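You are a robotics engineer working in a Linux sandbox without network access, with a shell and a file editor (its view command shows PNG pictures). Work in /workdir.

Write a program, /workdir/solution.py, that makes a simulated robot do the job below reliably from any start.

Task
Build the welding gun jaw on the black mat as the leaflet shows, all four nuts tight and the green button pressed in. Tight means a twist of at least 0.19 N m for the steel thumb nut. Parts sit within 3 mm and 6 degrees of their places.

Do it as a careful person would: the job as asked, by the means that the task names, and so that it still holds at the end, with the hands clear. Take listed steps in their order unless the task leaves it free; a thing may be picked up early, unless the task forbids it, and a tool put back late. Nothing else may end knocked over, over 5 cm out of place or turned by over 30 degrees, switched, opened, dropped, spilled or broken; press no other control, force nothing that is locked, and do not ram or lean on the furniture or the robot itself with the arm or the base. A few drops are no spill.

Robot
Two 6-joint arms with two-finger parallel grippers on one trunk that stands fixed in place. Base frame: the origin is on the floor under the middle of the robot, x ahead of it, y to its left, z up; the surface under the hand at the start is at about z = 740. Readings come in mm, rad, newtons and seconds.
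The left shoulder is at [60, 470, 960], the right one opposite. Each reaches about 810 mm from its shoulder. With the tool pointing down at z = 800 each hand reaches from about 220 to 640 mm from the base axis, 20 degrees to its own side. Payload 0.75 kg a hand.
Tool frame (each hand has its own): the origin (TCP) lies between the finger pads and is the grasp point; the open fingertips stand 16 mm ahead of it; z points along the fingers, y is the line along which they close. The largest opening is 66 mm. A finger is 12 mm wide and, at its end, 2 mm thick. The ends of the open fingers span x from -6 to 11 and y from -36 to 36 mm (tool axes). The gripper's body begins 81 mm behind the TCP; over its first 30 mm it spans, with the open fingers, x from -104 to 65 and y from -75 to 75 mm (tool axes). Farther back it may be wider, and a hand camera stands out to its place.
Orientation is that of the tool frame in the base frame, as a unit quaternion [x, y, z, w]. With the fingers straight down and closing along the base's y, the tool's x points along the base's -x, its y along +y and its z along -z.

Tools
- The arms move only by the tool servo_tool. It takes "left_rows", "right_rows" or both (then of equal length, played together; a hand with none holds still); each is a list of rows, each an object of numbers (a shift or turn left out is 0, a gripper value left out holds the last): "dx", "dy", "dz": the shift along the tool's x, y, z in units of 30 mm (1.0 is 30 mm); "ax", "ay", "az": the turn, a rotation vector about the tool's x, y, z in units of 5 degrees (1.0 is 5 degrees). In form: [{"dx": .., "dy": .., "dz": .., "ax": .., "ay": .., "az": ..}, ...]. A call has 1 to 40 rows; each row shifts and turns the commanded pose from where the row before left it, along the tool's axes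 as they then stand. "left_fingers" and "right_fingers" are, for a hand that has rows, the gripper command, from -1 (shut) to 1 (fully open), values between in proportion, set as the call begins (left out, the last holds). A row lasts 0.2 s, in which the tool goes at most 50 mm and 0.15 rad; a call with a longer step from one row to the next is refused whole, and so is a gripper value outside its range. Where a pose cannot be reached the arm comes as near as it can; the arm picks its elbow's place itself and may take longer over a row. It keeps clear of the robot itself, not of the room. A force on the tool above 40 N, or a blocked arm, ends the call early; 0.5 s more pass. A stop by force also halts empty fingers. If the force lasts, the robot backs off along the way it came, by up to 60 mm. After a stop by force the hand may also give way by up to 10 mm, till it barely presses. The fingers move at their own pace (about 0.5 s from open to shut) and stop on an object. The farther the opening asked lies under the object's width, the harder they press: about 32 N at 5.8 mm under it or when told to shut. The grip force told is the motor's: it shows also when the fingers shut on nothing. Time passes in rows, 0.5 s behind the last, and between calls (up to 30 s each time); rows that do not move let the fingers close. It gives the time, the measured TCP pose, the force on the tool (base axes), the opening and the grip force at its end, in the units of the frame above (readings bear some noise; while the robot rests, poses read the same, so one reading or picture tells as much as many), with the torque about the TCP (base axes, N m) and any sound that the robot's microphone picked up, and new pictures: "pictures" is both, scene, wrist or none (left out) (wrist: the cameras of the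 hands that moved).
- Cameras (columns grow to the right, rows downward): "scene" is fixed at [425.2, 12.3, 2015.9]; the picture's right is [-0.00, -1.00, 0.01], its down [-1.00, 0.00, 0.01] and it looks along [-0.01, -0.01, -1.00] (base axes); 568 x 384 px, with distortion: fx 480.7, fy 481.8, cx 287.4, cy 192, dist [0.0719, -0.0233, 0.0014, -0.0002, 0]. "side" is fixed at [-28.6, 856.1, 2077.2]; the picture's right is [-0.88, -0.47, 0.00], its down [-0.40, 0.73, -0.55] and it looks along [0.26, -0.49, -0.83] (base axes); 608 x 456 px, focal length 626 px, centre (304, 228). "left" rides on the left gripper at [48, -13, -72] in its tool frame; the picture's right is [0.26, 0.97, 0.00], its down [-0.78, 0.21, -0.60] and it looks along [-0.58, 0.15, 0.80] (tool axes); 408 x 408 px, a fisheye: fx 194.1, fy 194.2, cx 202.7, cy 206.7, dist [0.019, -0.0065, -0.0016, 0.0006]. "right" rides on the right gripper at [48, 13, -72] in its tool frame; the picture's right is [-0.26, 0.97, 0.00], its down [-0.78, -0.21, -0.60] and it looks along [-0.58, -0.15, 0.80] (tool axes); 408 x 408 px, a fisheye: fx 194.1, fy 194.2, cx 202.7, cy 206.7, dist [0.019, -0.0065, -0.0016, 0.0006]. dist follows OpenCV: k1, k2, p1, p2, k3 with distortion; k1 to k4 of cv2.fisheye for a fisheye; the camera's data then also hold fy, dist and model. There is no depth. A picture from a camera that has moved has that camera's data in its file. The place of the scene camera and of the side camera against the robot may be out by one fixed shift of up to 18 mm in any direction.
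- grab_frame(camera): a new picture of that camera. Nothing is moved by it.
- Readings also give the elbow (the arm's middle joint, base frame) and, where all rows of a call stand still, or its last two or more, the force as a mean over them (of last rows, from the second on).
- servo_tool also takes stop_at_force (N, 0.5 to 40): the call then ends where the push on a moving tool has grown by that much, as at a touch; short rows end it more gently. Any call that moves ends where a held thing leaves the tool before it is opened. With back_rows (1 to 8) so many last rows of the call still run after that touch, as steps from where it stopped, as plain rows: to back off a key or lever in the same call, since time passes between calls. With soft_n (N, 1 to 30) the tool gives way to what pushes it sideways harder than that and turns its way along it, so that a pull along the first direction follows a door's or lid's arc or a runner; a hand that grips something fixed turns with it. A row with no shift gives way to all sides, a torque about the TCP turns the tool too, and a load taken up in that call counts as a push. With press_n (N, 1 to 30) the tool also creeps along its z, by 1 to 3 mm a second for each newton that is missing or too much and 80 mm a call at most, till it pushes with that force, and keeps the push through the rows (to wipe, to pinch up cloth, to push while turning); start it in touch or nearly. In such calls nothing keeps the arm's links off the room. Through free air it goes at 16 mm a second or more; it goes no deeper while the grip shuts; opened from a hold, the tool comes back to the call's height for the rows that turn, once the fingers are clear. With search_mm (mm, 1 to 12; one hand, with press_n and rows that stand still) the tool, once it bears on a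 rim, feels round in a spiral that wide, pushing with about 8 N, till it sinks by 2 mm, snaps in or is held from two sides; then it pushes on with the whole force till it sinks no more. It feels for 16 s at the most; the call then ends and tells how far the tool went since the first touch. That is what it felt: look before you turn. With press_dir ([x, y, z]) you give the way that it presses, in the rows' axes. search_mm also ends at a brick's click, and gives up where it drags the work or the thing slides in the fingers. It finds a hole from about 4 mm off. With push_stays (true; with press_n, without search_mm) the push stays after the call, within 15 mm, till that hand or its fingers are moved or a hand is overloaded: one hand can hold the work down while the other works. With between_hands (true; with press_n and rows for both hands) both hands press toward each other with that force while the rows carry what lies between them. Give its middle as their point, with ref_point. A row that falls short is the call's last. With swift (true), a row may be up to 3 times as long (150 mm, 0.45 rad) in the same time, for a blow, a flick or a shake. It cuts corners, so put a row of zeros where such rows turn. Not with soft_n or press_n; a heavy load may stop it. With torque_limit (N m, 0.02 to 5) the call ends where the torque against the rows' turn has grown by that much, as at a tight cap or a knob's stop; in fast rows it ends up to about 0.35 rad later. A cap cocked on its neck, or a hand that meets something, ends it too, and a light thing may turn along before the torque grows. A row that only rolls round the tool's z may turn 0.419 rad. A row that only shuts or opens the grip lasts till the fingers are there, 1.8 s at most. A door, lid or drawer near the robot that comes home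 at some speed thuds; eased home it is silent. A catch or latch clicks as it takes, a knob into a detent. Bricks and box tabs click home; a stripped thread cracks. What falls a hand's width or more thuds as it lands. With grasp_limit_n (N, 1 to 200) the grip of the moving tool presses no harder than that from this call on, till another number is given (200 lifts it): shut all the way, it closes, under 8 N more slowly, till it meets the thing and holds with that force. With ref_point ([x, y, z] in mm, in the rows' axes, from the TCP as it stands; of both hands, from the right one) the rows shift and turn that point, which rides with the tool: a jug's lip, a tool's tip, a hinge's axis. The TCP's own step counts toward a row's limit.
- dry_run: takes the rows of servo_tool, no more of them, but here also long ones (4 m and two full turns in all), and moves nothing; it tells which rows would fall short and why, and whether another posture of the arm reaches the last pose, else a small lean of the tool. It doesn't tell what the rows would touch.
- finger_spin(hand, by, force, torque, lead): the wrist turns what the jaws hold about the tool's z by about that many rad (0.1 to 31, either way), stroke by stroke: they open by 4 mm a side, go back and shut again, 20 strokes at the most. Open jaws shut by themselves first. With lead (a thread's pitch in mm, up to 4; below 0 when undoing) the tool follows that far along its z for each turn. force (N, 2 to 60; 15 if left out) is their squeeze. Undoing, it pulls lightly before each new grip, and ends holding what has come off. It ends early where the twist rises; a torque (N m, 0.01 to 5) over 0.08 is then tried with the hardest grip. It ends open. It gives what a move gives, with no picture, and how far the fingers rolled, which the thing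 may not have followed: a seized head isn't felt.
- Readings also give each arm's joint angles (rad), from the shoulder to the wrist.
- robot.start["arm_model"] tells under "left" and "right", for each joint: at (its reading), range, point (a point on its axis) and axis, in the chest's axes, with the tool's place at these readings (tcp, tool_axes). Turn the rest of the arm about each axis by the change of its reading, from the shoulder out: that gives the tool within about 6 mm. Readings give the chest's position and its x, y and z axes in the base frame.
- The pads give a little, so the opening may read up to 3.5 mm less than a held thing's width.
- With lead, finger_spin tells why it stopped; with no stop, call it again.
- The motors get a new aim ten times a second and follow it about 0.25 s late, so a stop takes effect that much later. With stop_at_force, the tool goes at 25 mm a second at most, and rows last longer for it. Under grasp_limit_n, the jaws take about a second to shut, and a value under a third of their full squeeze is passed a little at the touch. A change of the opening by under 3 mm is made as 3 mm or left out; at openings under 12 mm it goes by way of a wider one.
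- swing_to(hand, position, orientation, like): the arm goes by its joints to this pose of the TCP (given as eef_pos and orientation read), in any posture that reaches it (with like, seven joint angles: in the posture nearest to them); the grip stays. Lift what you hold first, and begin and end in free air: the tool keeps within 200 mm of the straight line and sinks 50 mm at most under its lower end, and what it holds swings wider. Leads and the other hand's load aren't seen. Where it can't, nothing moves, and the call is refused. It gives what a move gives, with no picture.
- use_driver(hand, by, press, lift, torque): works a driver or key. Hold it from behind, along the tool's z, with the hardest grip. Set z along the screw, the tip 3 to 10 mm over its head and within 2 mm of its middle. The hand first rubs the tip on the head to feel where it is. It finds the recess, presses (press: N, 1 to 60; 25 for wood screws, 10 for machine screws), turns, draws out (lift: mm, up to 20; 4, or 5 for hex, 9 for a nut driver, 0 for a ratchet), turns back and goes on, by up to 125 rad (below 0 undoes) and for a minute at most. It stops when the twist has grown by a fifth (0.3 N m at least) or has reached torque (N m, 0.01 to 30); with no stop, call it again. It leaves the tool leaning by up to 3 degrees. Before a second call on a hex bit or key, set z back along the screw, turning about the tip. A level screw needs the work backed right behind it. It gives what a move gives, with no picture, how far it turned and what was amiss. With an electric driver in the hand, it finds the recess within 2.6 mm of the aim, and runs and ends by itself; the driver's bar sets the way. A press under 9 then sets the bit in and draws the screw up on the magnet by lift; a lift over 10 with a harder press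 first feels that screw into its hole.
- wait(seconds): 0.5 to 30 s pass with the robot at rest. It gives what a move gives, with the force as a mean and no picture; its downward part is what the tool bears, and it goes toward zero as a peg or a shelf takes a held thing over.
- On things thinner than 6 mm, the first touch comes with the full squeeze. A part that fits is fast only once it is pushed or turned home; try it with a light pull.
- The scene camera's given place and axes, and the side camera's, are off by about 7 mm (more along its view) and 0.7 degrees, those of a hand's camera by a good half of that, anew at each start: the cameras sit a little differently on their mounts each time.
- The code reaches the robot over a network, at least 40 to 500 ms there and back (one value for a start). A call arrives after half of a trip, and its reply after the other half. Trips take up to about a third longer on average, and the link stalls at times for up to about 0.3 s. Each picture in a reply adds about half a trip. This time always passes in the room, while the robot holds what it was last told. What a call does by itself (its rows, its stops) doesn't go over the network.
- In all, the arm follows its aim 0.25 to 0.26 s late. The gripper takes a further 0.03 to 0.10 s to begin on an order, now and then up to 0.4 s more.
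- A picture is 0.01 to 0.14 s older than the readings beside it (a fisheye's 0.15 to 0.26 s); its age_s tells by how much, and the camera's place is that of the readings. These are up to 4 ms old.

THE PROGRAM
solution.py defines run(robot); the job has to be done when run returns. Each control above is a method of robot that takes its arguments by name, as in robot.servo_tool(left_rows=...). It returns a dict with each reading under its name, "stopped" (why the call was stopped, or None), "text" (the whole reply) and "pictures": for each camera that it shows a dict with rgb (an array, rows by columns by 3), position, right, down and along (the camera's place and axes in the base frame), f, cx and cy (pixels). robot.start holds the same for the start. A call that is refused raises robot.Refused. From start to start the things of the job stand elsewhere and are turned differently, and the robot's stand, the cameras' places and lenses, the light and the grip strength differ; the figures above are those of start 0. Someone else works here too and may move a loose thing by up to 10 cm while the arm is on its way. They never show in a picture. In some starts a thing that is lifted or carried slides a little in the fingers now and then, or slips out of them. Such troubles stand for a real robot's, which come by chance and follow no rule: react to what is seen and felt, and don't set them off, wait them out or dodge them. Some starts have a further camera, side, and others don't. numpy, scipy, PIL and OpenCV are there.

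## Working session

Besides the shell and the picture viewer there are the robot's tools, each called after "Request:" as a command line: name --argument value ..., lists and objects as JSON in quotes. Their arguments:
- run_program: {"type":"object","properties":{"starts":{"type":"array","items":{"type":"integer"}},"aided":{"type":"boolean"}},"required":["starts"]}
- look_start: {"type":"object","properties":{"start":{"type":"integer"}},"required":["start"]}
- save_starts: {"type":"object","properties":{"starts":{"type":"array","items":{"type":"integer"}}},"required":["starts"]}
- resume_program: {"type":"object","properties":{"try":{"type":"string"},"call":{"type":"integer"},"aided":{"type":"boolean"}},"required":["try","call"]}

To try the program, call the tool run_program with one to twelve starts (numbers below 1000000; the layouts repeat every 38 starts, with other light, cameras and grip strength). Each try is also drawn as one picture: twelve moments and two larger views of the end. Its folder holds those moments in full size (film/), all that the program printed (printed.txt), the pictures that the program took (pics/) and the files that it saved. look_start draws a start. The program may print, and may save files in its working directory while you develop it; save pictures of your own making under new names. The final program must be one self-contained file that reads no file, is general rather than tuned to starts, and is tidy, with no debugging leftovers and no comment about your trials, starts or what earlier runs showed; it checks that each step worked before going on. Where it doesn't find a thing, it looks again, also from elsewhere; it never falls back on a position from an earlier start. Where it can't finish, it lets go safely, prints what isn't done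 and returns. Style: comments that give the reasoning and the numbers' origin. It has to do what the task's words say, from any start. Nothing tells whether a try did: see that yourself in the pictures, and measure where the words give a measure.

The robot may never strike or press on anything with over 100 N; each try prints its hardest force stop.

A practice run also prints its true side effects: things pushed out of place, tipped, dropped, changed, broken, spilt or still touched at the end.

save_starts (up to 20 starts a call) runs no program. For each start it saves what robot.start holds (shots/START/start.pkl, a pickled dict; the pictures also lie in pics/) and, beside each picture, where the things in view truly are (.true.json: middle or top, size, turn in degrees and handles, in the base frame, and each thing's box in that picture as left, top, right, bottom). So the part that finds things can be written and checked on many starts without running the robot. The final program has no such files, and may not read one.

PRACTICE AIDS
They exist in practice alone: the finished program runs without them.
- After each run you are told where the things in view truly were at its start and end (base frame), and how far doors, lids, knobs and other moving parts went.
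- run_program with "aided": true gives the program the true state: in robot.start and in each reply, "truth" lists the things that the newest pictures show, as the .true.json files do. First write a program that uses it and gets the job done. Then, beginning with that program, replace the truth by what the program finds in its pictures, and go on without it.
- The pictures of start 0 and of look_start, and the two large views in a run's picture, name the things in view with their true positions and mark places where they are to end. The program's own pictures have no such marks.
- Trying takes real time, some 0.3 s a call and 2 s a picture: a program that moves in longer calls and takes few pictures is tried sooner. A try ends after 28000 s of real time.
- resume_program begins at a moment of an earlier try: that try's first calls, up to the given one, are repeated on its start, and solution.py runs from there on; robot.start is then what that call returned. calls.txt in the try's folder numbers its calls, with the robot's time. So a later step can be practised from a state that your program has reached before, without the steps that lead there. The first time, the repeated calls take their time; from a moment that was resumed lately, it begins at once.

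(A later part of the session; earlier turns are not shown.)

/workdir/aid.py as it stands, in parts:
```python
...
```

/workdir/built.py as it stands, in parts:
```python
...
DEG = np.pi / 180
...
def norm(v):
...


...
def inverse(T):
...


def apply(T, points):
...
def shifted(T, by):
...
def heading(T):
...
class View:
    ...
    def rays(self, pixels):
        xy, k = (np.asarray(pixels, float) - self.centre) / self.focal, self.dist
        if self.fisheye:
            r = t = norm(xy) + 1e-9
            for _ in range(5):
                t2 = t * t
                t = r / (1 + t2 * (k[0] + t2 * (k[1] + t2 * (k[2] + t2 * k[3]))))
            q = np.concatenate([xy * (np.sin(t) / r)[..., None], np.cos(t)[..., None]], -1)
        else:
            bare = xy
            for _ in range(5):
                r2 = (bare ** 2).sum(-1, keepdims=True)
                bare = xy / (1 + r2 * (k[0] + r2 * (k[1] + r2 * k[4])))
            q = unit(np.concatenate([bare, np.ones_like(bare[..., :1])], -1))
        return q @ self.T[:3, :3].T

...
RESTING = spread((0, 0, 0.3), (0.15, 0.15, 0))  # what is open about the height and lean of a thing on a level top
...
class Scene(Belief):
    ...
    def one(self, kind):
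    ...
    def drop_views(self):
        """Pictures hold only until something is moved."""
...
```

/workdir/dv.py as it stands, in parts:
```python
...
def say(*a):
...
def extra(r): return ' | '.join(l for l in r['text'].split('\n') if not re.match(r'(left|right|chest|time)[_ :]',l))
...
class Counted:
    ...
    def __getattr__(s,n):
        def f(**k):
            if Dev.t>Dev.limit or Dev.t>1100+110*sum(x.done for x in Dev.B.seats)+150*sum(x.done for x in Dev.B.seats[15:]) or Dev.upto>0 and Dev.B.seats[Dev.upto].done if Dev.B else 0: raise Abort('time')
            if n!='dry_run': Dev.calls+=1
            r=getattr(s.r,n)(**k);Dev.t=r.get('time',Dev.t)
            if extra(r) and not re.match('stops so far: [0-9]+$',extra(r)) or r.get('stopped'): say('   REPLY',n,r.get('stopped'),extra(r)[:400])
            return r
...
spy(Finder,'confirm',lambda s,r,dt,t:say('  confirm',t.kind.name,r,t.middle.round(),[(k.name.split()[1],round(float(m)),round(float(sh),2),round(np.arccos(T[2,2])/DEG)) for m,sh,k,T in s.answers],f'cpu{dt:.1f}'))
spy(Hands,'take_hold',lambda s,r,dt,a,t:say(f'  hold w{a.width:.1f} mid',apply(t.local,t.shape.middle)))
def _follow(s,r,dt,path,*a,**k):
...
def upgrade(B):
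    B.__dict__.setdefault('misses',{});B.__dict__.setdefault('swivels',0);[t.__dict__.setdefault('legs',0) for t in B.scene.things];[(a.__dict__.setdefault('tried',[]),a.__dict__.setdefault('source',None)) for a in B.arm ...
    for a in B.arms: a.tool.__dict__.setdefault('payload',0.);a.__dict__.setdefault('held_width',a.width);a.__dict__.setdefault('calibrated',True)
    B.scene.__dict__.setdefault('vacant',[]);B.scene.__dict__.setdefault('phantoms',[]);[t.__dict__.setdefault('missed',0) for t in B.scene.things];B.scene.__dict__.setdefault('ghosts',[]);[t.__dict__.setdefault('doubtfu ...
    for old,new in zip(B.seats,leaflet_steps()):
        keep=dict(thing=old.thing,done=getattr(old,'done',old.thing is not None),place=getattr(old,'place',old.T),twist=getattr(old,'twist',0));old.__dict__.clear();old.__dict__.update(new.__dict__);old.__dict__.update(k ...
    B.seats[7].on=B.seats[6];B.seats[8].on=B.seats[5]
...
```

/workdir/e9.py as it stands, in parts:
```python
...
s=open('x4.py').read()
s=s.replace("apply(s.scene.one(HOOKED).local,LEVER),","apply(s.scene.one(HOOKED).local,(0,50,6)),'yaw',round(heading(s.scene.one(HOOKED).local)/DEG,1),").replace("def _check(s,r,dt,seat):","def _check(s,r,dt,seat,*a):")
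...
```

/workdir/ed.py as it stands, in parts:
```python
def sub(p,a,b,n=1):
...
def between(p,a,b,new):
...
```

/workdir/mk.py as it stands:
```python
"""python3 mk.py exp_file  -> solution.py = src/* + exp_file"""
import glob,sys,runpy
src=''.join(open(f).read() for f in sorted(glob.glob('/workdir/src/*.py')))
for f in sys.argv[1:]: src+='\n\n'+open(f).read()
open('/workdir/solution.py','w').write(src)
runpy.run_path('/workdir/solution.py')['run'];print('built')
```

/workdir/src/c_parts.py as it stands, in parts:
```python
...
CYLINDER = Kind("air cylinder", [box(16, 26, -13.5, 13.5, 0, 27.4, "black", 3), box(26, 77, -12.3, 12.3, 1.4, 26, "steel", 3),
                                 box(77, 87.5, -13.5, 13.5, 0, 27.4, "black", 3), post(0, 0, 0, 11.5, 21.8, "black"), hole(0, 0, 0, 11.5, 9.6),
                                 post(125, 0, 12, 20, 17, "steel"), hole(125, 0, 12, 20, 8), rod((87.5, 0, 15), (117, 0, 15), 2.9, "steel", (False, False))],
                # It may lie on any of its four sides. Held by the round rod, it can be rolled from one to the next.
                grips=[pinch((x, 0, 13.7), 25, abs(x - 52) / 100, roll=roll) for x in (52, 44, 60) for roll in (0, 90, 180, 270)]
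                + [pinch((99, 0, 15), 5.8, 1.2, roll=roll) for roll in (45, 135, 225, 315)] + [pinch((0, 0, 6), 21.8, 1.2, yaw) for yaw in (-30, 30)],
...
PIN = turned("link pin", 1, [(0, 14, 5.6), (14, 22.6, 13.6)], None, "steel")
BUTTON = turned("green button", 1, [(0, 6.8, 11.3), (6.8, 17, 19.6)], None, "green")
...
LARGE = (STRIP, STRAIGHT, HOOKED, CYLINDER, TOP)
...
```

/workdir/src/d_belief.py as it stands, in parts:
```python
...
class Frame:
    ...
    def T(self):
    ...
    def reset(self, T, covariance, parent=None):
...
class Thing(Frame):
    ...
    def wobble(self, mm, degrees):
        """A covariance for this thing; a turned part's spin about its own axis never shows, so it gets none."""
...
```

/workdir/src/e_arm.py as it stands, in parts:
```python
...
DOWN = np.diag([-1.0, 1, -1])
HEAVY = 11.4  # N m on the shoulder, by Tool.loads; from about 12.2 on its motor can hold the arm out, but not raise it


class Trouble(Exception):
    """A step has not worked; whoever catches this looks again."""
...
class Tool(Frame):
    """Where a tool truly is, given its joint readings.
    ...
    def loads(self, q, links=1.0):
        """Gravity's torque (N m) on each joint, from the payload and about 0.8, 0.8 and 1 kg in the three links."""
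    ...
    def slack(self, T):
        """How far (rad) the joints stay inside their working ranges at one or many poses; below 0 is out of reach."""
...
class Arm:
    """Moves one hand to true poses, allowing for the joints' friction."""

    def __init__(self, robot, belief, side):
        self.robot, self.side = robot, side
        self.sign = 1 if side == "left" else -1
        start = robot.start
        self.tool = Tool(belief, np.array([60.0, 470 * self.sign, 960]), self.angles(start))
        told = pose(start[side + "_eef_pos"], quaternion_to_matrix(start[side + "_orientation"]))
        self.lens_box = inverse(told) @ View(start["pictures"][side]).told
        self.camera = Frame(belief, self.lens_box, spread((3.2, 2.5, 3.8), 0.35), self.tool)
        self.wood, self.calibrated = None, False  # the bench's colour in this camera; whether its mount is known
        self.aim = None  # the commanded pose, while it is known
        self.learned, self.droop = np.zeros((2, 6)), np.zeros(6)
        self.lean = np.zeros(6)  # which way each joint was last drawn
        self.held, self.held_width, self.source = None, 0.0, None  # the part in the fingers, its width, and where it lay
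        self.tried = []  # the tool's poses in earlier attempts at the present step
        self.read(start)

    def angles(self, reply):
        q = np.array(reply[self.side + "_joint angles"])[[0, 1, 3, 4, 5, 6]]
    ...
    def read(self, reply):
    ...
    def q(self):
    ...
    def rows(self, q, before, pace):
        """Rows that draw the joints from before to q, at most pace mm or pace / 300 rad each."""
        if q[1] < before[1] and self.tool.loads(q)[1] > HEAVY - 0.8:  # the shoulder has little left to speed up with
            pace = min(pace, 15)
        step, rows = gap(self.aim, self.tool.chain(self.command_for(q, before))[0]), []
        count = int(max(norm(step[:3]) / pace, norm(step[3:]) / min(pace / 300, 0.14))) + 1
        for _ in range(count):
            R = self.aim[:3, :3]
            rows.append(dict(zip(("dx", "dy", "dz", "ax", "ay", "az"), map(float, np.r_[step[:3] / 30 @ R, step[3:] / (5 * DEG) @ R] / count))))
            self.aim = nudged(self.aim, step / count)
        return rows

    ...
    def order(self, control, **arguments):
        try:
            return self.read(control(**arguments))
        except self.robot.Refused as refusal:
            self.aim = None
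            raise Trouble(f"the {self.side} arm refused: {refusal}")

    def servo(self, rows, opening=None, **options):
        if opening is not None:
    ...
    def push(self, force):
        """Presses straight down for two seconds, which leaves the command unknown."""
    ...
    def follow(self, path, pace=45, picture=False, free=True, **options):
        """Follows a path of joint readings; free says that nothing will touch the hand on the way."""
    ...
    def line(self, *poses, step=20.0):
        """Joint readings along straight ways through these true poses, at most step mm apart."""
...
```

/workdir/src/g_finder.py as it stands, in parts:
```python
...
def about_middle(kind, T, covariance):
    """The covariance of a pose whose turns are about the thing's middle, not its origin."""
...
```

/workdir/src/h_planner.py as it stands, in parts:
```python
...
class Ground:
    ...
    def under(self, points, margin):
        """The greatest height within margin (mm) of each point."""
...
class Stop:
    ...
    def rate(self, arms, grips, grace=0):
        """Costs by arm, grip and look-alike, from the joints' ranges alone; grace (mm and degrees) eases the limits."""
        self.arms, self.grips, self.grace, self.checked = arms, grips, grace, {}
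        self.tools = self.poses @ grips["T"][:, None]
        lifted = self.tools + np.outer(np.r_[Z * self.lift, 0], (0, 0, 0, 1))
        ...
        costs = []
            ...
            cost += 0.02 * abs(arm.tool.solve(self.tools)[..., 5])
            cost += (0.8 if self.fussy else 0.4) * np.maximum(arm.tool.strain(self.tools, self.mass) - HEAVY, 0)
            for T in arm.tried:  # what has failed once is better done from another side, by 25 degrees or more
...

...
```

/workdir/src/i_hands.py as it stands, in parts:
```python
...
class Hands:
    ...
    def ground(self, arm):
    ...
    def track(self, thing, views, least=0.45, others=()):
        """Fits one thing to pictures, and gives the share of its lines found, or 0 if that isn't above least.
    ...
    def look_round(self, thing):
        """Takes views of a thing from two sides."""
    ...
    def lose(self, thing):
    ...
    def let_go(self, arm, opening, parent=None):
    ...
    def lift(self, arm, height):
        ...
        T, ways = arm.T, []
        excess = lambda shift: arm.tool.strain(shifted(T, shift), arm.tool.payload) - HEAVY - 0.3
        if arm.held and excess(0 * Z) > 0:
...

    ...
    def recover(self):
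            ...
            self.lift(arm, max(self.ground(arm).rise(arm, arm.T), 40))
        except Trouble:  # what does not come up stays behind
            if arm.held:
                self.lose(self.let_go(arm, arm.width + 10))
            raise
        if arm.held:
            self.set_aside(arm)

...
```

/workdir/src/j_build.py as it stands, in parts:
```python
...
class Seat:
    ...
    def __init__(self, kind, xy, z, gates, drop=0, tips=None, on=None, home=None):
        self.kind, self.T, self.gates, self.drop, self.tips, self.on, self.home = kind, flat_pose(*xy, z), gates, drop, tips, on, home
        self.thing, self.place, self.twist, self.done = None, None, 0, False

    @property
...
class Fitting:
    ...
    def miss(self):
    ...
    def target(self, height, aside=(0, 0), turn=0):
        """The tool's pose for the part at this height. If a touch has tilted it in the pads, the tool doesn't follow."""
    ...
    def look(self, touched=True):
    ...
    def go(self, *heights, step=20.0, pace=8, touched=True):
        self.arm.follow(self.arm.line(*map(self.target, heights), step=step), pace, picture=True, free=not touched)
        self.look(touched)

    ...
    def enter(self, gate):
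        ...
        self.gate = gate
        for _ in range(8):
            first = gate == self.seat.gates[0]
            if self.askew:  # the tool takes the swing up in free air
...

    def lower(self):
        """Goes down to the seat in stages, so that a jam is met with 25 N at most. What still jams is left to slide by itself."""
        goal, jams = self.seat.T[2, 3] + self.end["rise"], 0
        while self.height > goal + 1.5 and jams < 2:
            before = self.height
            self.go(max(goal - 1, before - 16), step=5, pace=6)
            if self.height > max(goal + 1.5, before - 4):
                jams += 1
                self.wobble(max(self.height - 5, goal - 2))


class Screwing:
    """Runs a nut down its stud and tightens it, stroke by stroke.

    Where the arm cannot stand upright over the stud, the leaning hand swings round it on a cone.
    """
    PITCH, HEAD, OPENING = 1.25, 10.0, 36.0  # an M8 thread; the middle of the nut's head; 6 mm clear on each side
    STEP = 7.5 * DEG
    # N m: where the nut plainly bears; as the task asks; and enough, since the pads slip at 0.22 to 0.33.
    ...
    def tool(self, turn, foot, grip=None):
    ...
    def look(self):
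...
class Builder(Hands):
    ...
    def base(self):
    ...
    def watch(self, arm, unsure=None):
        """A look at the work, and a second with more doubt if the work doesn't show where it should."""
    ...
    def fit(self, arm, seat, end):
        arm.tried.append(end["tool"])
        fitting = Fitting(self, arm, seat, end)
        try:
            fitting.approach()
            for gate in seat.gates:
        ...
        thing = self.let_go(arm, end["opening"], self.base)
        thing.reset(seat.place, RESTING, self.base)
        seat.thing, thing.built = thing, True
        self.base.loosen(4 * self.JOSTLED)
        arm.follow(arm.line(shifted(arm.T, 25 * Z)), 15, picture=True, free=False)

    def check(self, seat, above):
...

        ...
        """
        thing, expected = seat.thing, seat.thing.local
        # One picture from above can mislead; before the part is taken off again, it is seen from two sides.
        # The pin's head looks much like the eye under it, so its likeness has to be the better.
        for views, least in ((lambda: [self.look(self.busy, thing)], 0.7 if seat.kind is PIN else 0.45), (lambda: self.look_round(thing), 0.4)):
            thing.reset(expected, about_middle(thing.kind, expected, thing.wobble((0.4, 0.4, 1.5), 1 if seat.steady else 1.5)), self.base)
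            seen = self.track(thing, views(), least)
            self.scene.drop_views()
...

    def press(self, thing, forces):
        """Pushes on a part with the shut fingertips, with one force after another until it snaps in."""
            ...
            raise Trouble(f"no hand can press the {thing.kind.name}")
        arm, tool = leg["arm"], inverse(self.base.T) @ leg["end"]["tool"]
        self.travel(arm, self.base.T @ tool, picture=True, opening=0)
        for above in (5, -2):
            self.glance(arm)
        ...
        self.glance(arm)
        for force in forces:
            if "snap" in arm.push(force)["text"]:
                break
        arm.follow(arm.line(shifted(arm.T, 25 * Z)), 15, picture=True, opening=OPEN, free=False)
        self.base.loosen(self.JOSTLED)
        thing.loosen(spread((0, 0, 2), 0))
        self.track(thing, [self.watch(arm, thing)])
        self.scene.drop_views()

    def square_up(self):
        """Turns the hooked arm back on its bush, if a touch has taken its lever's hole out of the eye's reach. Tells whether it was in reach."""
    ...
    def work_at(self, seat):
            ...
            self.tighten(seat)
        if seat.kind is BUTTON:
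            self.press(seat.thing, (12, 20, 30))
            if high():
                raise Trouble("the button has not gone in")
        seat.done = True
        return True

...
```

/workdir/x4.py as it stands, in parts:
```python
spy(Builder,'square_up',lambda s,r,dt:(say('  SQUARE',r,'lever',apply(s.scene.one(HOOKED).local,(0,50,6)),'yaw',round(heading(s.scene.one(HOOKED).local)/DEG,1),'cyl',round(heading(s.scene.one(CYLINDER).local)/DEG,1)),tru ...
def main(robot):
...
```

```bash
cd /workdir; cat ed.py; cat > p1.py <<'E'
from ed import *
sub('e','''HEAVY = 11.4  # N m on the shoulder, by Tool.loads; from about 12.2 on its motor can hold the arm out, but not raise it
''','')
sub('e','''    """Moves one hand to true poses, allowing for the joints' friction."""

''','''    """Moves one hand to true poses, allowing for the joints' friction."""
    HEAVY = 11.4  # N m on the shoulder, by Tool.loads; a little above that its motor can hold the arm out, but not raise it

''')
sub('e','''        self.tried = []  # the tool's poses in earlier attempts at the present step
        self.read(start)
''','''        self.tried = []  # the tool's poses in earlier attempts at the present step
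        self.heavy, self.snaps = self.HEAVY, 0  # what this shoulder has shown that it can raise; how often something has snapped in
        self.read(start)
''')
sub('e','''        if q[1] < before[1] and self.tool.loads(q)[1] > HEAVY - 0.8:  # the shoulder has little left to speed up with
            pace = min(pace, 15)
''','''        spare = self.heavy - self.tool.loads(q)[1]
        if q[1] < before[1] and spare < 0.8:  # the shoulder has little left to speed up with
            pace = min(pace, 5 + 12 * max(spare, 0))
''')
sub('e','''        try:
            return self.read(control(**arguments))
        except self.robot.Refused as refusal:
            self.aim = None
            raise Trouble(f"the {self.side} arm refused: {refusal}")
''','''        try:
            reply = self.read(control(**arguments))
        except self.robot.Refused as refusal:
            self.aim = None
            raise Trouble(f"the {self.side} arm refused: {refusal}")
        self.snaps += "snap" in reply["text"]
        load = self.tool.loads(self.q)[1]
        if "blocked" in (reply["stopped"] or "") and load > self.heavy - 0.8:
            self.heavy = max(min(self.heavy, load) - 0.6, self.HEAVY - 1.8)
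        return reply
''')
sub('h','self.mass) - HEAVY, 0)','self.mass) - arm.heavy, 0)')
sub('i','arm.tool.payload) - HEAVY - 0.3','arm.tool.payload) - arm.heavy - 0.3')
sub('i','''        except Trouble:  # what does not come up stays behind
            if arm.held:
                self.lose(self.let_go(arm, arm.width + 10))
            raise
''','''        except Trouble:  # what does not come up stays behind, but is not let fall
            if arm.held and not arm.emptied:
                cloud = arm.held.cloud
                above = (cloud[:, 2] - self.ground(arm).under(cloud, 2)).min()
                arm.follow(arm.line(shifted(arm.T, -max(above - 2, 0) * Z)), 10, free=False)
            if arm.held:
                self.lose(self.let_go(arm, arm.width + 10))
            raise
''')
sub('j','''        self.arm.follow(self.arm.line(*map(self.target, heights), step=step), pace, picture=True, free=not touched)
''','''        targets = [self.target(height) for height in heights]
        if self.arm.tool.slack(targets[-1]) < -5 * DEG:
            raise Trouble(f"the {self.seat.kind.name} has swung so that its seat is out of reach")
        self.arm.follow(self.arm.line(*targets, step=step), pace, picture=True, free=not touched)
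''')
sub('j','for _ in range(8):\n            first','for _ in range(5):\n            first')
between('j','    def lower(self):','class Screwing:','''    def lower(self):
        """Goes down to the seat in stages, so that a jam is met with 25 N at most. A small part that still jams is left to slide by itself."""
        goal, jams, large = self.seat.T[2, 3] + self.end["rise"], 0, self.seat.kind in LARGE
        while self.height > goal + 1.5 and jams < (4 if large and self.height > goal + 8 else 2):
            before = self.height
            self.go(max(goal - 1, before - 16), step=5, pace=6)
            if self.height > max(goal + 1.5, before - 4):
                jams += 1
                if large and self.height > goal + 8 and norm(self.miss[3:5]) > 3.5 * DEG:  # cocked on its stud: the tool levels it
                    self.grip = self.thing.local
                    self.go(self.height + 3, step=5, pace=6)
                else:
                    self.wobble(max(self.height - 5, goal - 2))
        if large and self.height > goal + 8:
            raise Trouble(f"the {self.seat.kind.name} jams on the way down")


''')
sub('j','''        self.thing, self.place, self.twist, self.done = None, None, 0, False
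''','''        self.thing, self.twist, self.done = None, 0, False
        self.place, self.left_at = None, None  # where the part should have come to rest, and where it was let go
''')
sub('j','''        thing.reset(seat.place, RESTING, self.base)
        seat.thing, thing.built = thing, True
''','''        seat.left_at = thing.local
        thing.reset(seat.place, RESTING, self.base)
        seat.thing, thing.built = thing, True
''')
sub('j','''        thing, expected = seat.thing, seat.thing.local
''','''        thing, expected = seat.thing, seat.thing.local
        stuck = [(seat.left_at, about_middle(thing.kind, seat.left_at, thing.wobble((1, 1, 4), 3)))]
''')
sub('j','''        for views, least in ((lambda: [self.look(self.busy, thing)], 0.7 if seat.kind is PIN else 0.45), (lambda: self.look_round(thing), 0.4)):
''','''        for views, least, others in ((lambda: [self.look(self.busy, thing)], 0.7 if seat.kind is PIN else 0.45, ()),
                                     (lambda: self.look_round(thing), 0.4, stuck)):
''')
sub('j','seen = self.track(thing, views(), least)','seen = self.track(thing, views(), least, others)')
sub('j','''        for force in forces:
            if "snap" in arm.push(force)["text"]:
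                break
''','''        for force in forces:
            if arm.snaps == snaps:
                arm.push(force)
''')
sub('j','''        arm, tool = leg["arm"], inverse(self.base.T) @ leg["end"]["tool"]
''','''        arm, tool = leg["arm"], inverse(self.base.T) @ leg["end"]["tool"]
        snaps = arm.snaps
''')
sub('j','''        self.track(thing, [self.watch(arm, thing)])
        self.scene.drop_views()

    def square_up''','''        self.track(thing, [self.watch(arm, thing)])
        self.scene.drop_views()

    def square_up''')
sub('j','''        if seat.kind is BUTTON:
            self.press(seat.thing, (12, 20, 30))
            if high():
                raise Trouble("the button has not gone in")
''','''        # The button sinks only 2 mm as it goes in, so its snap is surer than the picture.
        snapped = lambda: any(arm.snaps for arm in self.arms)
        if seat.kind is BUTTON and not snapped():
            self.press(seat.thing, (12, 20, 30))
            if not snapped() and high():
                raise Trouble("the button has not gone in")
''')
E
python3 p1.py; grep -n "HEAVY" src/*.py | cut -c1-120; grep -n "def hang_on" -A14 src/d_belief.py
```

```text
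def sub(p,a,b,n=1):
    p=p if '/' in p or p.endswith('.py') else __import__('glob').glob(f'/workdir/src/{p}_*.py')[0]
    s=open(p).read();assert s.count(a)>=1,(p,a);assert n==0 or s.count(a)==1,('many',p,a);open(p,'w').write(s.replace(a,b))
def between(p,a,b,new):
    p=p if '/' in p or p.endswith('.py') else __import__('glob').glob(f'/workdir/src/{p}_*.py')[0]
    s=open(p).read();i=s.index(a);j=s.index(b,i) if b else len(s);open(p,'w').write(s[:i]+new+s[j:])
src/e_arm.py:141:    HEAVY = 11.4  # N m on the shoulder, by Tool.loads; a little above that its motor can hold the arm 
src/e_arm.py:157:        self.heavy, self.snaps = self.HEAVY, 0  # what this shoulder has shown that it can raise; how o
src/e_arm.py:271:            self.heavy = max(min(self.heavy, load) - 0.6, self.HEAVY - 1.8)
50:    def hang_on(self, parent):
51-        """From now on this frame moves with parent (None: it stays where it is)."""
52-        T = self.T
53-        J = self.slopes() if parent is None else both(parent.T[:3, :3].T) @ self.slopes_against(parent)
54-        self.belief.replace(self, J)
55-        self.local, self.parent = T if parent is None else inverse(parent.T) @ T, parent
56-
57-    def loosen(self, covariance):
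58-        self.belief.P[self.slot, self.slot] += covariance
59-
60-    def reset(self, T, covariance, parent=None):
61-        self.belief.replace(self, np.zeros((6, len(self.belief.P))))
62-        self.local, self.parent = T, parent
63-        self.loosen(covariance)
64-
```

```bash
cd /workdir; cat > p2.py <<'E'
from ed import *
sub('e','''        self.heavy, self.snaps = self.HEAVY, 0  # what this shoulder has shown that it can raise; how often something has snapped in
''','''        self.heavy = self.HEAVY  # less, once this shoulder has been found to stall
        self.snapped = False  # whether the present part has been heard to snap in
''')
sub('e','''self.snaps += "snap" in reply["text"]''','''self.snapped |= "snap" in reply["text"]''')
sub('j','''        snaps = arm.snaps
''','')
sub('j','if arm.snaps == snaps:','if not arm.snapped:')
sub('j','any(arm.snaps for','any(arm.snapped for')
sub('j','''        arm.tried.append(end["tool"])
        fitting = Fitting''','''        arm.tried.append(end["tool"])
        for either in self.arms:
            either.snapped = False
        fitting = Fitting''')
sub('dv.py',"re.match('stops so far: [0-9]+$',extra(r))","re.match('stops so far: [0-9]+(, the hardest at [0-9]+ N)?$',extra(r))")
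sub('dv.py',"say(f'  hold w{a.width:.1f} mid',apply(t.local,t.shape.middle))","say(f'  hold w{a.width:.1f} mid',apply(t.local,t.shape.middle),a.side,a.reply[a.side+'_grip_force'])")
sub('dv.py',"    for a in B.arms: a.tool.__dict__","    for a in B.arms: a.__dict__.setdefault('heavy',11.4);a.__dict__.setdefault('snapped',False)\n    for a in B.arms: a.tool.__dict__")
sub('dv.py',"twist=getattr(old,'twist',0))","twist=getattr(old,'twist',0),left_at=getattr(old,'left_at',old.T))")
sub('x4.py',"round(heading(s.scene.one(CYLINDER).local)/DEG,1)","s.scene.one(CYLINDER) and round(heading(s.scene.one(CYLINDER).local)/DEG,1)")
E
python3 p2.py; grep -n "HEAVY" *.py | grep -v solution | cut -c1-100; python3 mk.py dv.py x4.py; (time python3 sim.py 2 28 9 2>&1 | tail -8) 2>&1 | cut -c1-200
```

```text
built.py:789:HEAVY = 11.4  # N m on the shoulder, by Tool.loads; from about 12.2 on its motor can ho
built.py:1020:        if q[1] < before[1] and self.tool.loads(q)[1] > HEAVY - 0.8:  # the shoulder h
built.py:1926:            cost += (0.8 if self.fussy else 0.4) * np.maximum(arm.tool.strain(self.too
built.py:2324:        excess = lambda shift: arm.tool.strain(shifted(T, shift), arm.tool.payload) - 
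e7.py:5:HEAVY = 11.4  # N m on the shoulder, by Tool.loads; from about 12.2 on its motor can hold th
e7.py:16:        if q[1] < before[1] and self.tool.loads(q)[1] > HEAVY - 0.8:  # the shoulder has li
e7.py:34:sub('h','''            for T in arm.tried:''','''            cost += (0.8 if self.fussy els
e7.py:39:        excess = lambda shift: arm.tool.strain(shifted(T, shift), arm.tool.payload) - HEAVY
p1.py:2:sub('e','''HEAVY = 11.4  # N m on the shoulder, by Tool.loads; from about 12.2 on its motor 
p1.py:7:    HEAVY = 11.4  # N m on the shoulder, by Tool.loads; a little above that its motor can ho
p1.py:13:        self.heavy, self.snaps = self.HEAVY, 0  # what this shoulder has shown that it can 
p1.py:16:sub('e','''        if q[1] < before[1] and self.tool.loads(q)[1] > HEAVY - 0.8:  # the shou
p1.py:35:            self.heavy = max(min(self.heavy, load) - 0.6, self.HEAVY - 1.8)
p1.py:38:sub('h','self.mass) - HEAVY, 0)','self.mass) - arm.heavy, 0)')
p1.py:39:sub('i','arm.tool.payload) - HEAVY - 0.3','arm.tool.payload) - arm.heavy - 0.3')
p2.py:2:sub('e','''        self.heavy, self.snaps = self.HEAVY, 0  # what this shoulder has shown th
p2.py:3:''','''        self.heavy = self.HEAVY  # less, once this shoulder has been found to stall
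built
28 [366 164] 1sle:via 2sle:l38 slide-45,45,0l 6arm:clear nut 9cyl:via 12pla:via 17nut:arc105 26s
9 [454 -81] 0bus:via 2sle:l38 3was:viag1.5 4str:r37 slide-58,-146,12r 6arm:via 7was:via 10spa:via 11pin:via 14was:viag1.5 16nut:via 17nut:via,r37 18nut:via,arc97 19but:via 35s

real	1m2.041s
user	1m0.367s
sys	0m1.248s
```

```bash
cd /workdir; cat src/a_geometry.py src/b_camera.py
```

```text
import itertools
from collections import namedtuple

import cv2
import numpy as np
from scipy.spatial import ConvexHull

# ----------------------------------------------------------------------------------------------
# Rigid motions. Lengths are mm, angles rad, poses 4 x 4 matrices.
# ----------------------------------------------------------------------------------------------
X, Y, Z = np.eye(3)
DEG = np.pi / 180
TABLE = 740.0  # the bench top, from the task's description


def norm(v):
    return np.linalg.norm(v, axis=-1)


def unit(v):
    v = np.asarray(v, float)
    return v / (norm(v)[..., None] + 1e-12)


def wrap(angle):
    return (angle + np.pi) % (2 * np.pi) - np.pi


def rot(v):
    return cv2.Rodrigues(np.asarray(v, float))[0]


def rotvec(R):
    v = np.array([R[2, 1] - R[1, 2], R[0, 2] - R[2, 0], R[1, 0] - R[0, 1]]) / 2
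    s, c = norm(v), (np.trace(R[:3, :3]) - 1) / 2
    if s < 1e-6 and c < 0:
        return cv2.Rodrigues(np.ascontiguousarray(R[:3, :3]))[0].ravel()
    return v * (np.arctan2(s, c) / s if s > 1e-12 else 1.0)


def angle_between(a, b):
    return np.arctan2(norm(np.cross(a, b)), np.dot(a, b))


def turn_onto(a, b):
    """The least rotation that takes direction a onto b."""
    axis = np.cross(a, b)
    if norm(axis) < 1e-9:
        axis = np.cross(a, X if abs(unit(a)[0]) < 0.9 else Y)
    return rot(unit(axis) * angle_between(a, b))


def pose(p=(0, 0, 0), R=None):
    T = np.eye(4)
    T[:3, 3] = p
    if R is not None:
        T[:3, :3] = R
    return T


def flat_pose(x, y, z, yaw=0.0):
    return pose((x, y, z), rot(Z * yaw))


def inverse(T):
    return pose(-T[:3, :3].T @ T[:3, 3], T[:3, :3].T)


def apply(T, points):
    return np.asarray(points, float) @ T[:3, :3].T + T[:3, 3]


def shifted(T, by):
    return pose(T[:3, 3] + by, T[:3, :3])


def nudged(T, step):
    """T shifted by step[:3] and turned by step[3:] about its own origin, in the outer axes."""
    return pose(T[:3, 3] + step[:3], rot(step[3:]) @ T[:3, :3])


def gap(T, U):
    """The step for which nudged(T, step) is U."""
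    return np.r_[U[:3, 3] - T[:3, 3], rotvec(U[:3, :3] @ T[:3, :3].T)]


def heading(T):
    return np.arctan2(T[1, 0], T[0, 0])


def cross_matrix(v):
    return np.array([[0, -v[2], v[1]], [v[2], 0, -v[0]], [-v[1], v[0], 0.0]])


# ----------------------------------------------------------------------------------------------
# Shapes: unions of convex solids, with the lines that a camera sees of them.
# ----------------------------------------------------------------------------------------------
class Piece:
    """One convex solid or one mark on a face.

    planes: rows (n, d), inside where n.x <= d.   creases: rows (point, tangent, n1, n2) along the
    edges between two faces.   limbs: rows (axis point, axis, radius) of round walls, whose outline
    depends on the viewer.   skin: rows (point, normal) on the surface.
    """

    def __init__(self, paint, planes=None, creases=(), limbs=(), skin=(), bore=None):
        self.paint, self.planes, self.bore = paint, planes, bore
        self.creases = np.vstack(creases) if len(creases) else np.zeros((0, 12))
        self.limbs = np.vstack(limbs) if len(limbs) else np.zeros((0, 7))
        self.skin = np.vstack(skin) if len(skin) else np.zeros((0, 6))


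def columns(points, *others):
    return np.hstack([points] + [np.broadcast_to(o, (len(points), np.shape(o)[-1])) for o in others])


def along(a, b, step, least=1):
    n = max(least, int(norm(b - a) / step + 0.37))
    return a + (np.arange(n)[:, None] + 0.5) / n * (b - a)


def circle(axis, n):
    u = unit(np.cross(axis, Y if abs(axis[1]) < 0.9 else X))
    a = (np.arange(n)[:, None] + 0.5) * 2 * np.pi / n
    return np.cos(a) * u + np.sin(a) * np.cross(axis, u)


def prism(lower, upper, paint, step=4.0):
    """The solid between two level, convex, anticlockwise rings of corners."""
    lower, upper = np.array(lower, float), np.array(upper, float)
    sides = unit(np.cross(np.roll(lower, -1, 0) - lower, upper - lower))
    planes = np.vstack([np.c_[sides, (sides * lower).sum(1)], [*Z, upper[0, 2]], [*-Z, -lower[0, 2]]])
    creases, skin = [], []
    for i, side in enumerate(sides):
        j = (i + 1) % len(sides)
        for ring, face in ((lower, -Z), (upper, Z)):
            creases.append(columns(along(ring[i], ring[j], step), unit(ring[j] - ring[i]), side, face))
        creases.append(columns(along(lower[i], upper[i], step), unit(upper[i] - lower[i]), side, sides[i - 1]))
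        for a in along(lower[i], upper[i], 1.5 * step):
            b = lower[j] + (upper[j] - lower[j]) * (a[2] - lower[0, 2]) / (upper[0, 2] - lower[0, 2])
            skin.append(columns(along(a, b, 1.5 * step), side))
    for ring, face in ((lower, -Z), (upper, Z)):
        low, high = ring.min(0), ring.max(0)
        grid = (along(low * X, high * X, 1.5 * step)[:, None] + along(low * Y, high * Y, 1.5 * step)).reshape(-1, 3) + low * Z
        skin.append(columns(grid[(grid @ sides.T < planes[:-2, 3] - 1).all(1)], face))
    return Piece(paint, planes, creases, skin=skin)


def slab(outline, z0, z1, paint, step=4.0):
    return prism([(x, y, z0) for x, y in outline], [(x, y, z1) for x, y in outline], paint, step)


def rectangle(x0, x1, y0, y1, z):
    y0, y1 = sorted((y0, y1))
    return [(x0, y0, z), (x1, y0, z), (x1, y1, z), (x0, y1, z)]


def box(x0, x1, y0, y1, z0, z1, paint, step=4.0):
    return prism(rectangle(x0, x1, y0, y1, z0), rectangle(x0, x1, y0, y1, z1), paint, step)


def rod(a, b, radius, paint, rims=(True, True), step=2.5):
    a, b = np.array(a, float), np.array(b, float)
    axis = unit(b - a)
    sides = circle(axis, 10)
    planes = np.vstack([np.c_[sides, sides @ a + radius * np.cos(np.pi / 10)], [*axis, axis @ b], [*-axis, -axis @ a]])
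    out = circle(axis, max(12, int(2 * np.pi * radius / step + 0.37)))
    creases, skin = [], [columns(c + radius * sides, sides) for c in along(a, b, 2 * step)]
    for end, face, has_rim in ((a, -axis, rims[0]), (b, axis, rims[1])):
        if has_rim:
            creases.append(columns(end + radius * out, np.cross(axis, out), out, face))
            skin += [columns(end + share * radius * sides, face) for share in (0.3, 0.78)]
    return Piece(paint, planes, creases, [columns(along(a, b, step, 2), axis, [radius])], skin)


def post(x, y, z0, z1, diameter, paint, rims=(True, True)):
    return rod((x, y, z0), (x, y, z1), diameter / 2, paint, rims)


def tube(path, radius, paint):
    return [rod(a, b, radius, paint, (False, False), 4.0) for a, b in zip(path, path[1:])]


def hole(x, y, z0, z1, diameter, through=True):
    out = circle(Z, max(12, int(np.pi * diameter / 2.5 + 0.37)))
    faces = ((z1, Z), (z0, -Z)) if through else ((z1, Z),)
    creases = [columns((x, y, z) + diameter / 2 * out, np.cross(Z, out), n, n) for z, n in faces]
    return Piece("hole", creases=creases, bore=(x, y, z0, z1, diameter / 2))


def lump(points, paint):
    """The convex hull of some points, as an obstacle without lines of its own."""
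    faces = ConvexHull(points).equations * [1, 1, 1, -1]
    _, first = np.unique(np.round(faces, 4), axis=0, return_index=True)
    piece = Piece(paint, faces[first])
    piece.corners = np.array(points, float)
    return piece


class Shape:
    def __init__(self, *pieces):
        self.pieces = pieces
        self.bores = [p.bore for p in pieces if p.bore]
        self.creases = np.vstack([p.creases for p in pieces])
        self.limbs = np.vstack([p.limbs for p in pieces])
        self.crease_piece = np.concatenate([np.full(len(p.creases), i) for i, p in enumerate(pieces)])
        self.limb_piece = np.concatenate([np.full(len(p.limbs), i) for i, p in enumerate(pieces)])
        solids = [p.planes for p in pieces if p.planes is not None]
        most = max(map(len, solids))
        self.planes = np.array([np.vstack([s, np.repeat(s[:1], most - len(s), 0)]) for s in solids])
        skin = np.vstack([p.skin for p in pieces])
        paint = np.concatenate([np.full(len(p.skin), p.paint, object) for p in pieces])
        bare = self.depth(skin[:, :3] + 0.8 * skin[:, 3:]) > 0
        for x, y, _, _, radius in self.bores:
            bare &= norm(skin[:, :2] - (x, y)) > radius + 0.7
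        self.skin, self.paint = skin[bare], paint[bare]
        self.cloud = np.vstack([skin[:, :3], self.creases[:, :3]] + [getattr(p, "corners", np.zeros((0, 3))) for p in pieces])
        self.middle = (self.cloud.min(0) + self.cloud.max(0)) / 2
        self.radius = norm(self.cloud - self.middle).max()

    def depth(self, points):
        """Distance to the nearest solid, below zero inside (an underestimate off corners)."""
        heights = points @ self.planes[..., :3].reshape(-1, 3).T - self.planes[..., 3].ravel()
        return heights.reshape(len(points), *self.planes.shape[:2]).max(2).min(1)

    def sunk(self, points, depth):
        """Which points lie at least this deep in a solid (below zero: that near to one), and not in a hole."""
        inside = self.depth(points) < -depth
        for x, y, _, _, radius in self.bores:
            inside &= norm(points[:, :2] - (x, y)) > radius + depth
        return inside

    def hides(self, points, eye, margin=-0.35):
        """Which points lie behind or in a solid as seen from eye (all in the shape's frame)."""
        hidden = np.zeros(len(points), bool)
        sight = eye - points
        share = np.clip(((self.middle - points) * sight).sum(1) / (sight ** 2).sum(1), 0, 1)
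        near = norm(points + share[:, None] * sight - self.middle) < self.radius + abs(margin) + 1
        if near.any():
            normals, size = self.planes[..., :3].reshape(-1, 3).T, (near.sum(), *self.planes.shape[:2])
            room = (self.planes[..., 3].ravel() + margin - points[near] @ normals).reshape(size)
            rate = (sight[near] @ normals).reshape(size)
            share = room / np.where(np.abs(rate) < 1e-9, 1e-9, rate)
            enters = np.where(rate < -1e-9, share, 0).max(2)
            leaves = np.where(rate >= -1e-9, share, 1).min(2)
            hidden[near] = (np.maximum(enters, 0) < np.minimum(leaves, 1)).any(1)
        return hidden

    def lines(self, eye):
        """Points, tangents, outward directions, piece numbers and is-outline flags facing eye."""
        P, T, N1, N2 = np.split(self.creases, 4, 1)
        sight = unit(eye - P)
        front1, front2 = (sight * N1).sum(1) > 0.02, (sight * N2).sum(1) > 0.02
        C, A, r = self.limbs[:, :3], self.limbs[:, 3:6], self.limbs[:, 6:]
        towards = eye - C
        towards -= (towards * A).sum(1, keepdims=True) * A
        sine = np.minimum(r / (norm(towards)[:, None] + 1e-9), 1)
        forward, aside = unit(towards) * sine, np.cross(A, unit(towards)) * np.sqrt(1 - sine ** 2)
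        outside = sine[:, 0] < 0.9
        return dict(
            points=np.vstack([P, C + r * (forward + aside), C + r * (forward - aside)]),
            tangents=np.vstack([T, A, A]),
            outward=np.vstack([N1 + N2, forward + aside, forward - aside]),
            piece=np.r_[self.crease_piece, self.limb_piece, self.limb_piece],
            outline=np.r_[front1 != front2, outside, outside],
            facing=np.r_[front1 | front2, outside, outside])


# ----------------------------------------------------------------------------------------------
# Pictures
# ----------------------------------------------------------------------------------------------
def some(table, keep):
    return {name: column[keep] for name, column in table.items()}


def log_colours(rgb):
    logs = np.log(rgb.astype(np.float32) + 8)
    return logs @ np.array([[1, -1, 0], [0, -1, 1], [1 / 3] * 3], np.float32).T


def edge_field(tones, clarity):
    """Clarity times (cos, sin) of twice the edge's direction at each pixel, thinned to the edge's middle."""
    gx, gy = (cv2.Sobel(tones, cv2.CV_32F, dx, 1 - dx, ksize=3) / 8 for dx in (1, 0))
    xx, yy, xy = (gx * gx).sum(-1), (gy * gy).sum(-1), (gx * gy).sum(-1)
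    power = xx + yy + 1e-6
    weight = clarity(np.sqrt(power)) / cv2.dilate(power, np.ones((3, 3)))
    return np.stack([(xx - yy) * weight, 2 * xy * weight], -1).astype(np.float32)


def doubled(directions):
    x, y = np.moveaxis(directions, -1, 0)
    return np.stack([x * x - y * y, 2 * x * y], -1)


class View:
    """A picture with its lens and its pose T (columns: right, down, along)."""
    # Brightness and two colour differences; colour counts double, since shadows hardly change it.
    MIX = np.array([[0.33, 0.34, 0.33], [1.0, 0.0, -1.0], [-0.6, 1.2, -0.6]], np.float32)

    def __init__(self, picture):
        self.rgb = np.asarray(picture["rgb"])
        self.told = pose(picture["position"], self.nearest_rotation(picture))
        self.frame = None  # the filter's estimate of the pose, once there is one
        self.used = set()  # the things whose edges in this picture the filter has had
        self.focal = np.array([picture["f"], picture.get("fy", picture["f"])])
        self.centre = np.array([picture["cx"], picture["cy"]])
        self.fisheye = picture.get("model") == "fisheye"
        self.dist = np.asarray(picture.get("dist", np.zeros(5)), float)
        self.screens = []  # (shape, pose in the camera's frame, margin) of the camera's own gripper
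        self.tones = self.rgb.astype(np.float32) @ self.MIX.T
        # Most of a picture is even, so its usual slope is the grain that an edge has to stand out of.
        middle = cv2.blur(self.tones[40:200, 100:300], (3, 1))
        self.grain = float(np.percentile(norm(middle[2:] - middle[:-2]) / 2, 40))

    @staticmethod
    def nearest_rotation(picture):
        u, _, vt = np.linalg.svd(np.array([picture["right"], picture["down"], picture["along"]], float).T)
        return u @ vt

    @property
    def T(self):
        return self.told if self.frame is None else self.frame.T

    @property
    def eye(self):
        return self.T[:3, 3]

    def pixels(self, points):
        T = self.T
        q = (points - T[:3, 3]) @ T[:3, :3]
        k = self.dist
        if self.fisheye:
            r = np.hypot(q[..., 0], q[..., 1]) + 1e-9
            t = np.minimum(np.arctan2(r, q[..., 2]), 1.5)
            t2 = t * t
            xy = q[..., :2] * (t * (1 + t2 * (k[0] + t2 * (k[1] + t2 * (k[2] + t2 * k[3])))) / r)[..., None]
        else:
            x, y = (np.clip(q[..., i] / np.maximum(q[..., 2], 1), -1.2, 1.2) for i in (0, 1))
            r2 = x * x + y * y
            s = 1 + r2 * (k[0] + r2 * (k[1] + r2 * k[4]))
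            xy = np.stack([x * s + 2 * k[2] * x * y + k[3] * (r2 + 2 * x * x),
                           y * s + k[2] * (r2 + 2 * y * y) + 2 * k[3] * x * y], -1)
        return xy * self.focal + self.centre

    def rays(self, pixels):
        xy, k = (np.asarray(pixels, float) - self.centre) / self.focal, self.dist
        if self.fisheye:
            r = t = norm(xy) + 1e-9
            for _ in range(5):
                t2 = t * t
                t = r / (1 + t2 * (k[0] + t2 * (k[1] + t2 * (k[2] + t2 * k[3]))))
            q = np.concatenate([xy * (np.sin(t) / r)[..., None], np.cos(t)[..., None]], -1)
        else:
            bare = xy
            for _ in range(5):
                r2 = (bare ** 2).sum(-1, keepdims=True)
                bare = xy / (1 + r2 * (k[0] + r2 * (k[1] + r2 * k[4])))
            q = unit(np.concatenate([bare, np.ones_like(bare[..., :1])], -1))
        return q @ self.T[:3, :3].T

    def on_level(self, pixels, z):
        rays = self.rays(pixels)
        return self.eye + rays * ((z - self.eye[2]) / np.minimum(rays[..., 2], -0.02))[..., None]

    def inside(self, pixels, border=3):
        height, width = self.rgb.shape[:2]
        ok = ((pixels > border) & (pixels < (width - 1 - border, height - 1 - border))).all(-1)
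        if self.fisheye:  # the lens's image circle ends 62 degrees off its axis
            ok &= norm((pixels - self.centre) / self.focal) < 1.07 - border / self.focal[0]
        return ok

    def sees(self, points, others=()):
        """Which points are in the picture and not behind the gripper or one of others (shape, pose)."""
        ok = self.inside(self.pixels(points))
        screens = [(shape, self.T @ T, margin) for shape, T, margin in self.screens]
        for shape, T, margin in screens + [(shape, T, -0.35) for shape, T in others]:
            if ok.any():
                back = inverse(T)
                ok[ok] = ~shape.hides(apply(back, points[ok]), apply(back, self.eye), margin)
        return ok

    def lines_of(self, shape, T):
        """The lines of a shape at pose T that face this camera, in the base frame."""
        lines = shape.lines(apply(inverse(T), self.eye))
        lines.update(points=apply(T, lines["points"]), tangents=lines["tangents"] @ T[:3, :3].T, outward=lines["outward"] @ T[:3, :3].T)
        return some(lines, lines["facing"] & (norm(np.cross(lines["tangents"], unit(lines["points"] - self.eye))) > 0.2))

    def across(self, points, tangents):
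        """Pixels, their lines' normals in the picture, and px along that normal per mm of shift."""
        at = self.pixels(points)
        slopes = (self.pixels(points[:, None] + 0.05 * np.eye(3)) - at[:, None]) / 0.05
        run = unit(np.einsum("nij,ni->nj", slopes, tangents))
        normals = run[:, ::-1] * (1, -1)
        return at, normals, np.einsum("nij,nj->ni", slopes, normals)

    @staticmethod
    def sample(image, pixels):
        flat = pixels.reshape(-1, 2).astype(np.float32)
        count = len(flat)
        flat = np.vstack([flat, np.zeros((-count % 256 or 0, 2), np.float32)]).reshape(-1, 256, 2)
        if not count:
            return np.zeros(pixels.shape[:-1] + image.shape[2:], image.dtype)
        values = cv2.remap(image, flat, None, cv2.INTER_LINEAR, borderMode=cv2.BORDER_REPLICATE)
        return values.reshape(-1, *image.shape[2:])[:count].reshape(pixels.shape[:-1] + image.shape[2:])

    def edges_near(self, at, normals, reach, most=3):
        """Offsets (px) and clarity (0 to 1) of the clearest edges that cross each normal within reach."""
        steps = np.arange(-2 * int(reach) - 4, 2 * int(reach) + 5) / 2
        spots = at[:, None] + steps[:, None] * normals[:, None]
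        run = normals[:, None, ::-1] * (1, -1)
        profile = sum(self.sample(self.tones, spots + k * run) for k in (-1, 0, 1)) / 3
        slope = norm(profile[:, 3:] - profile[:, :-3]) / 1.5
        steps = (steps[3:] + steps[:-3]) / 2
        before, here, after = slope[:, :-2], slope[:, 1:-1], slope[:, 2:]
        peaks = np.where((here >= before) & (here > after), here, 0)
        exact = steps[1:-1] + 0.25 * (before - after) / np.minimum(before - 2 * here + after, -1e-6)
        order = np.argsort(-peaks, 1)[:, :most]
        return np.take_along_axis(exact, order, 1), self.clarity(np.take_along_axis(peaks, order, 1))

    def clarity(self, slope):
        return np.clip((slope - 1.0 - 1.8 * self.grain) / (7 + 2 * self.grain), 0, 1)
```

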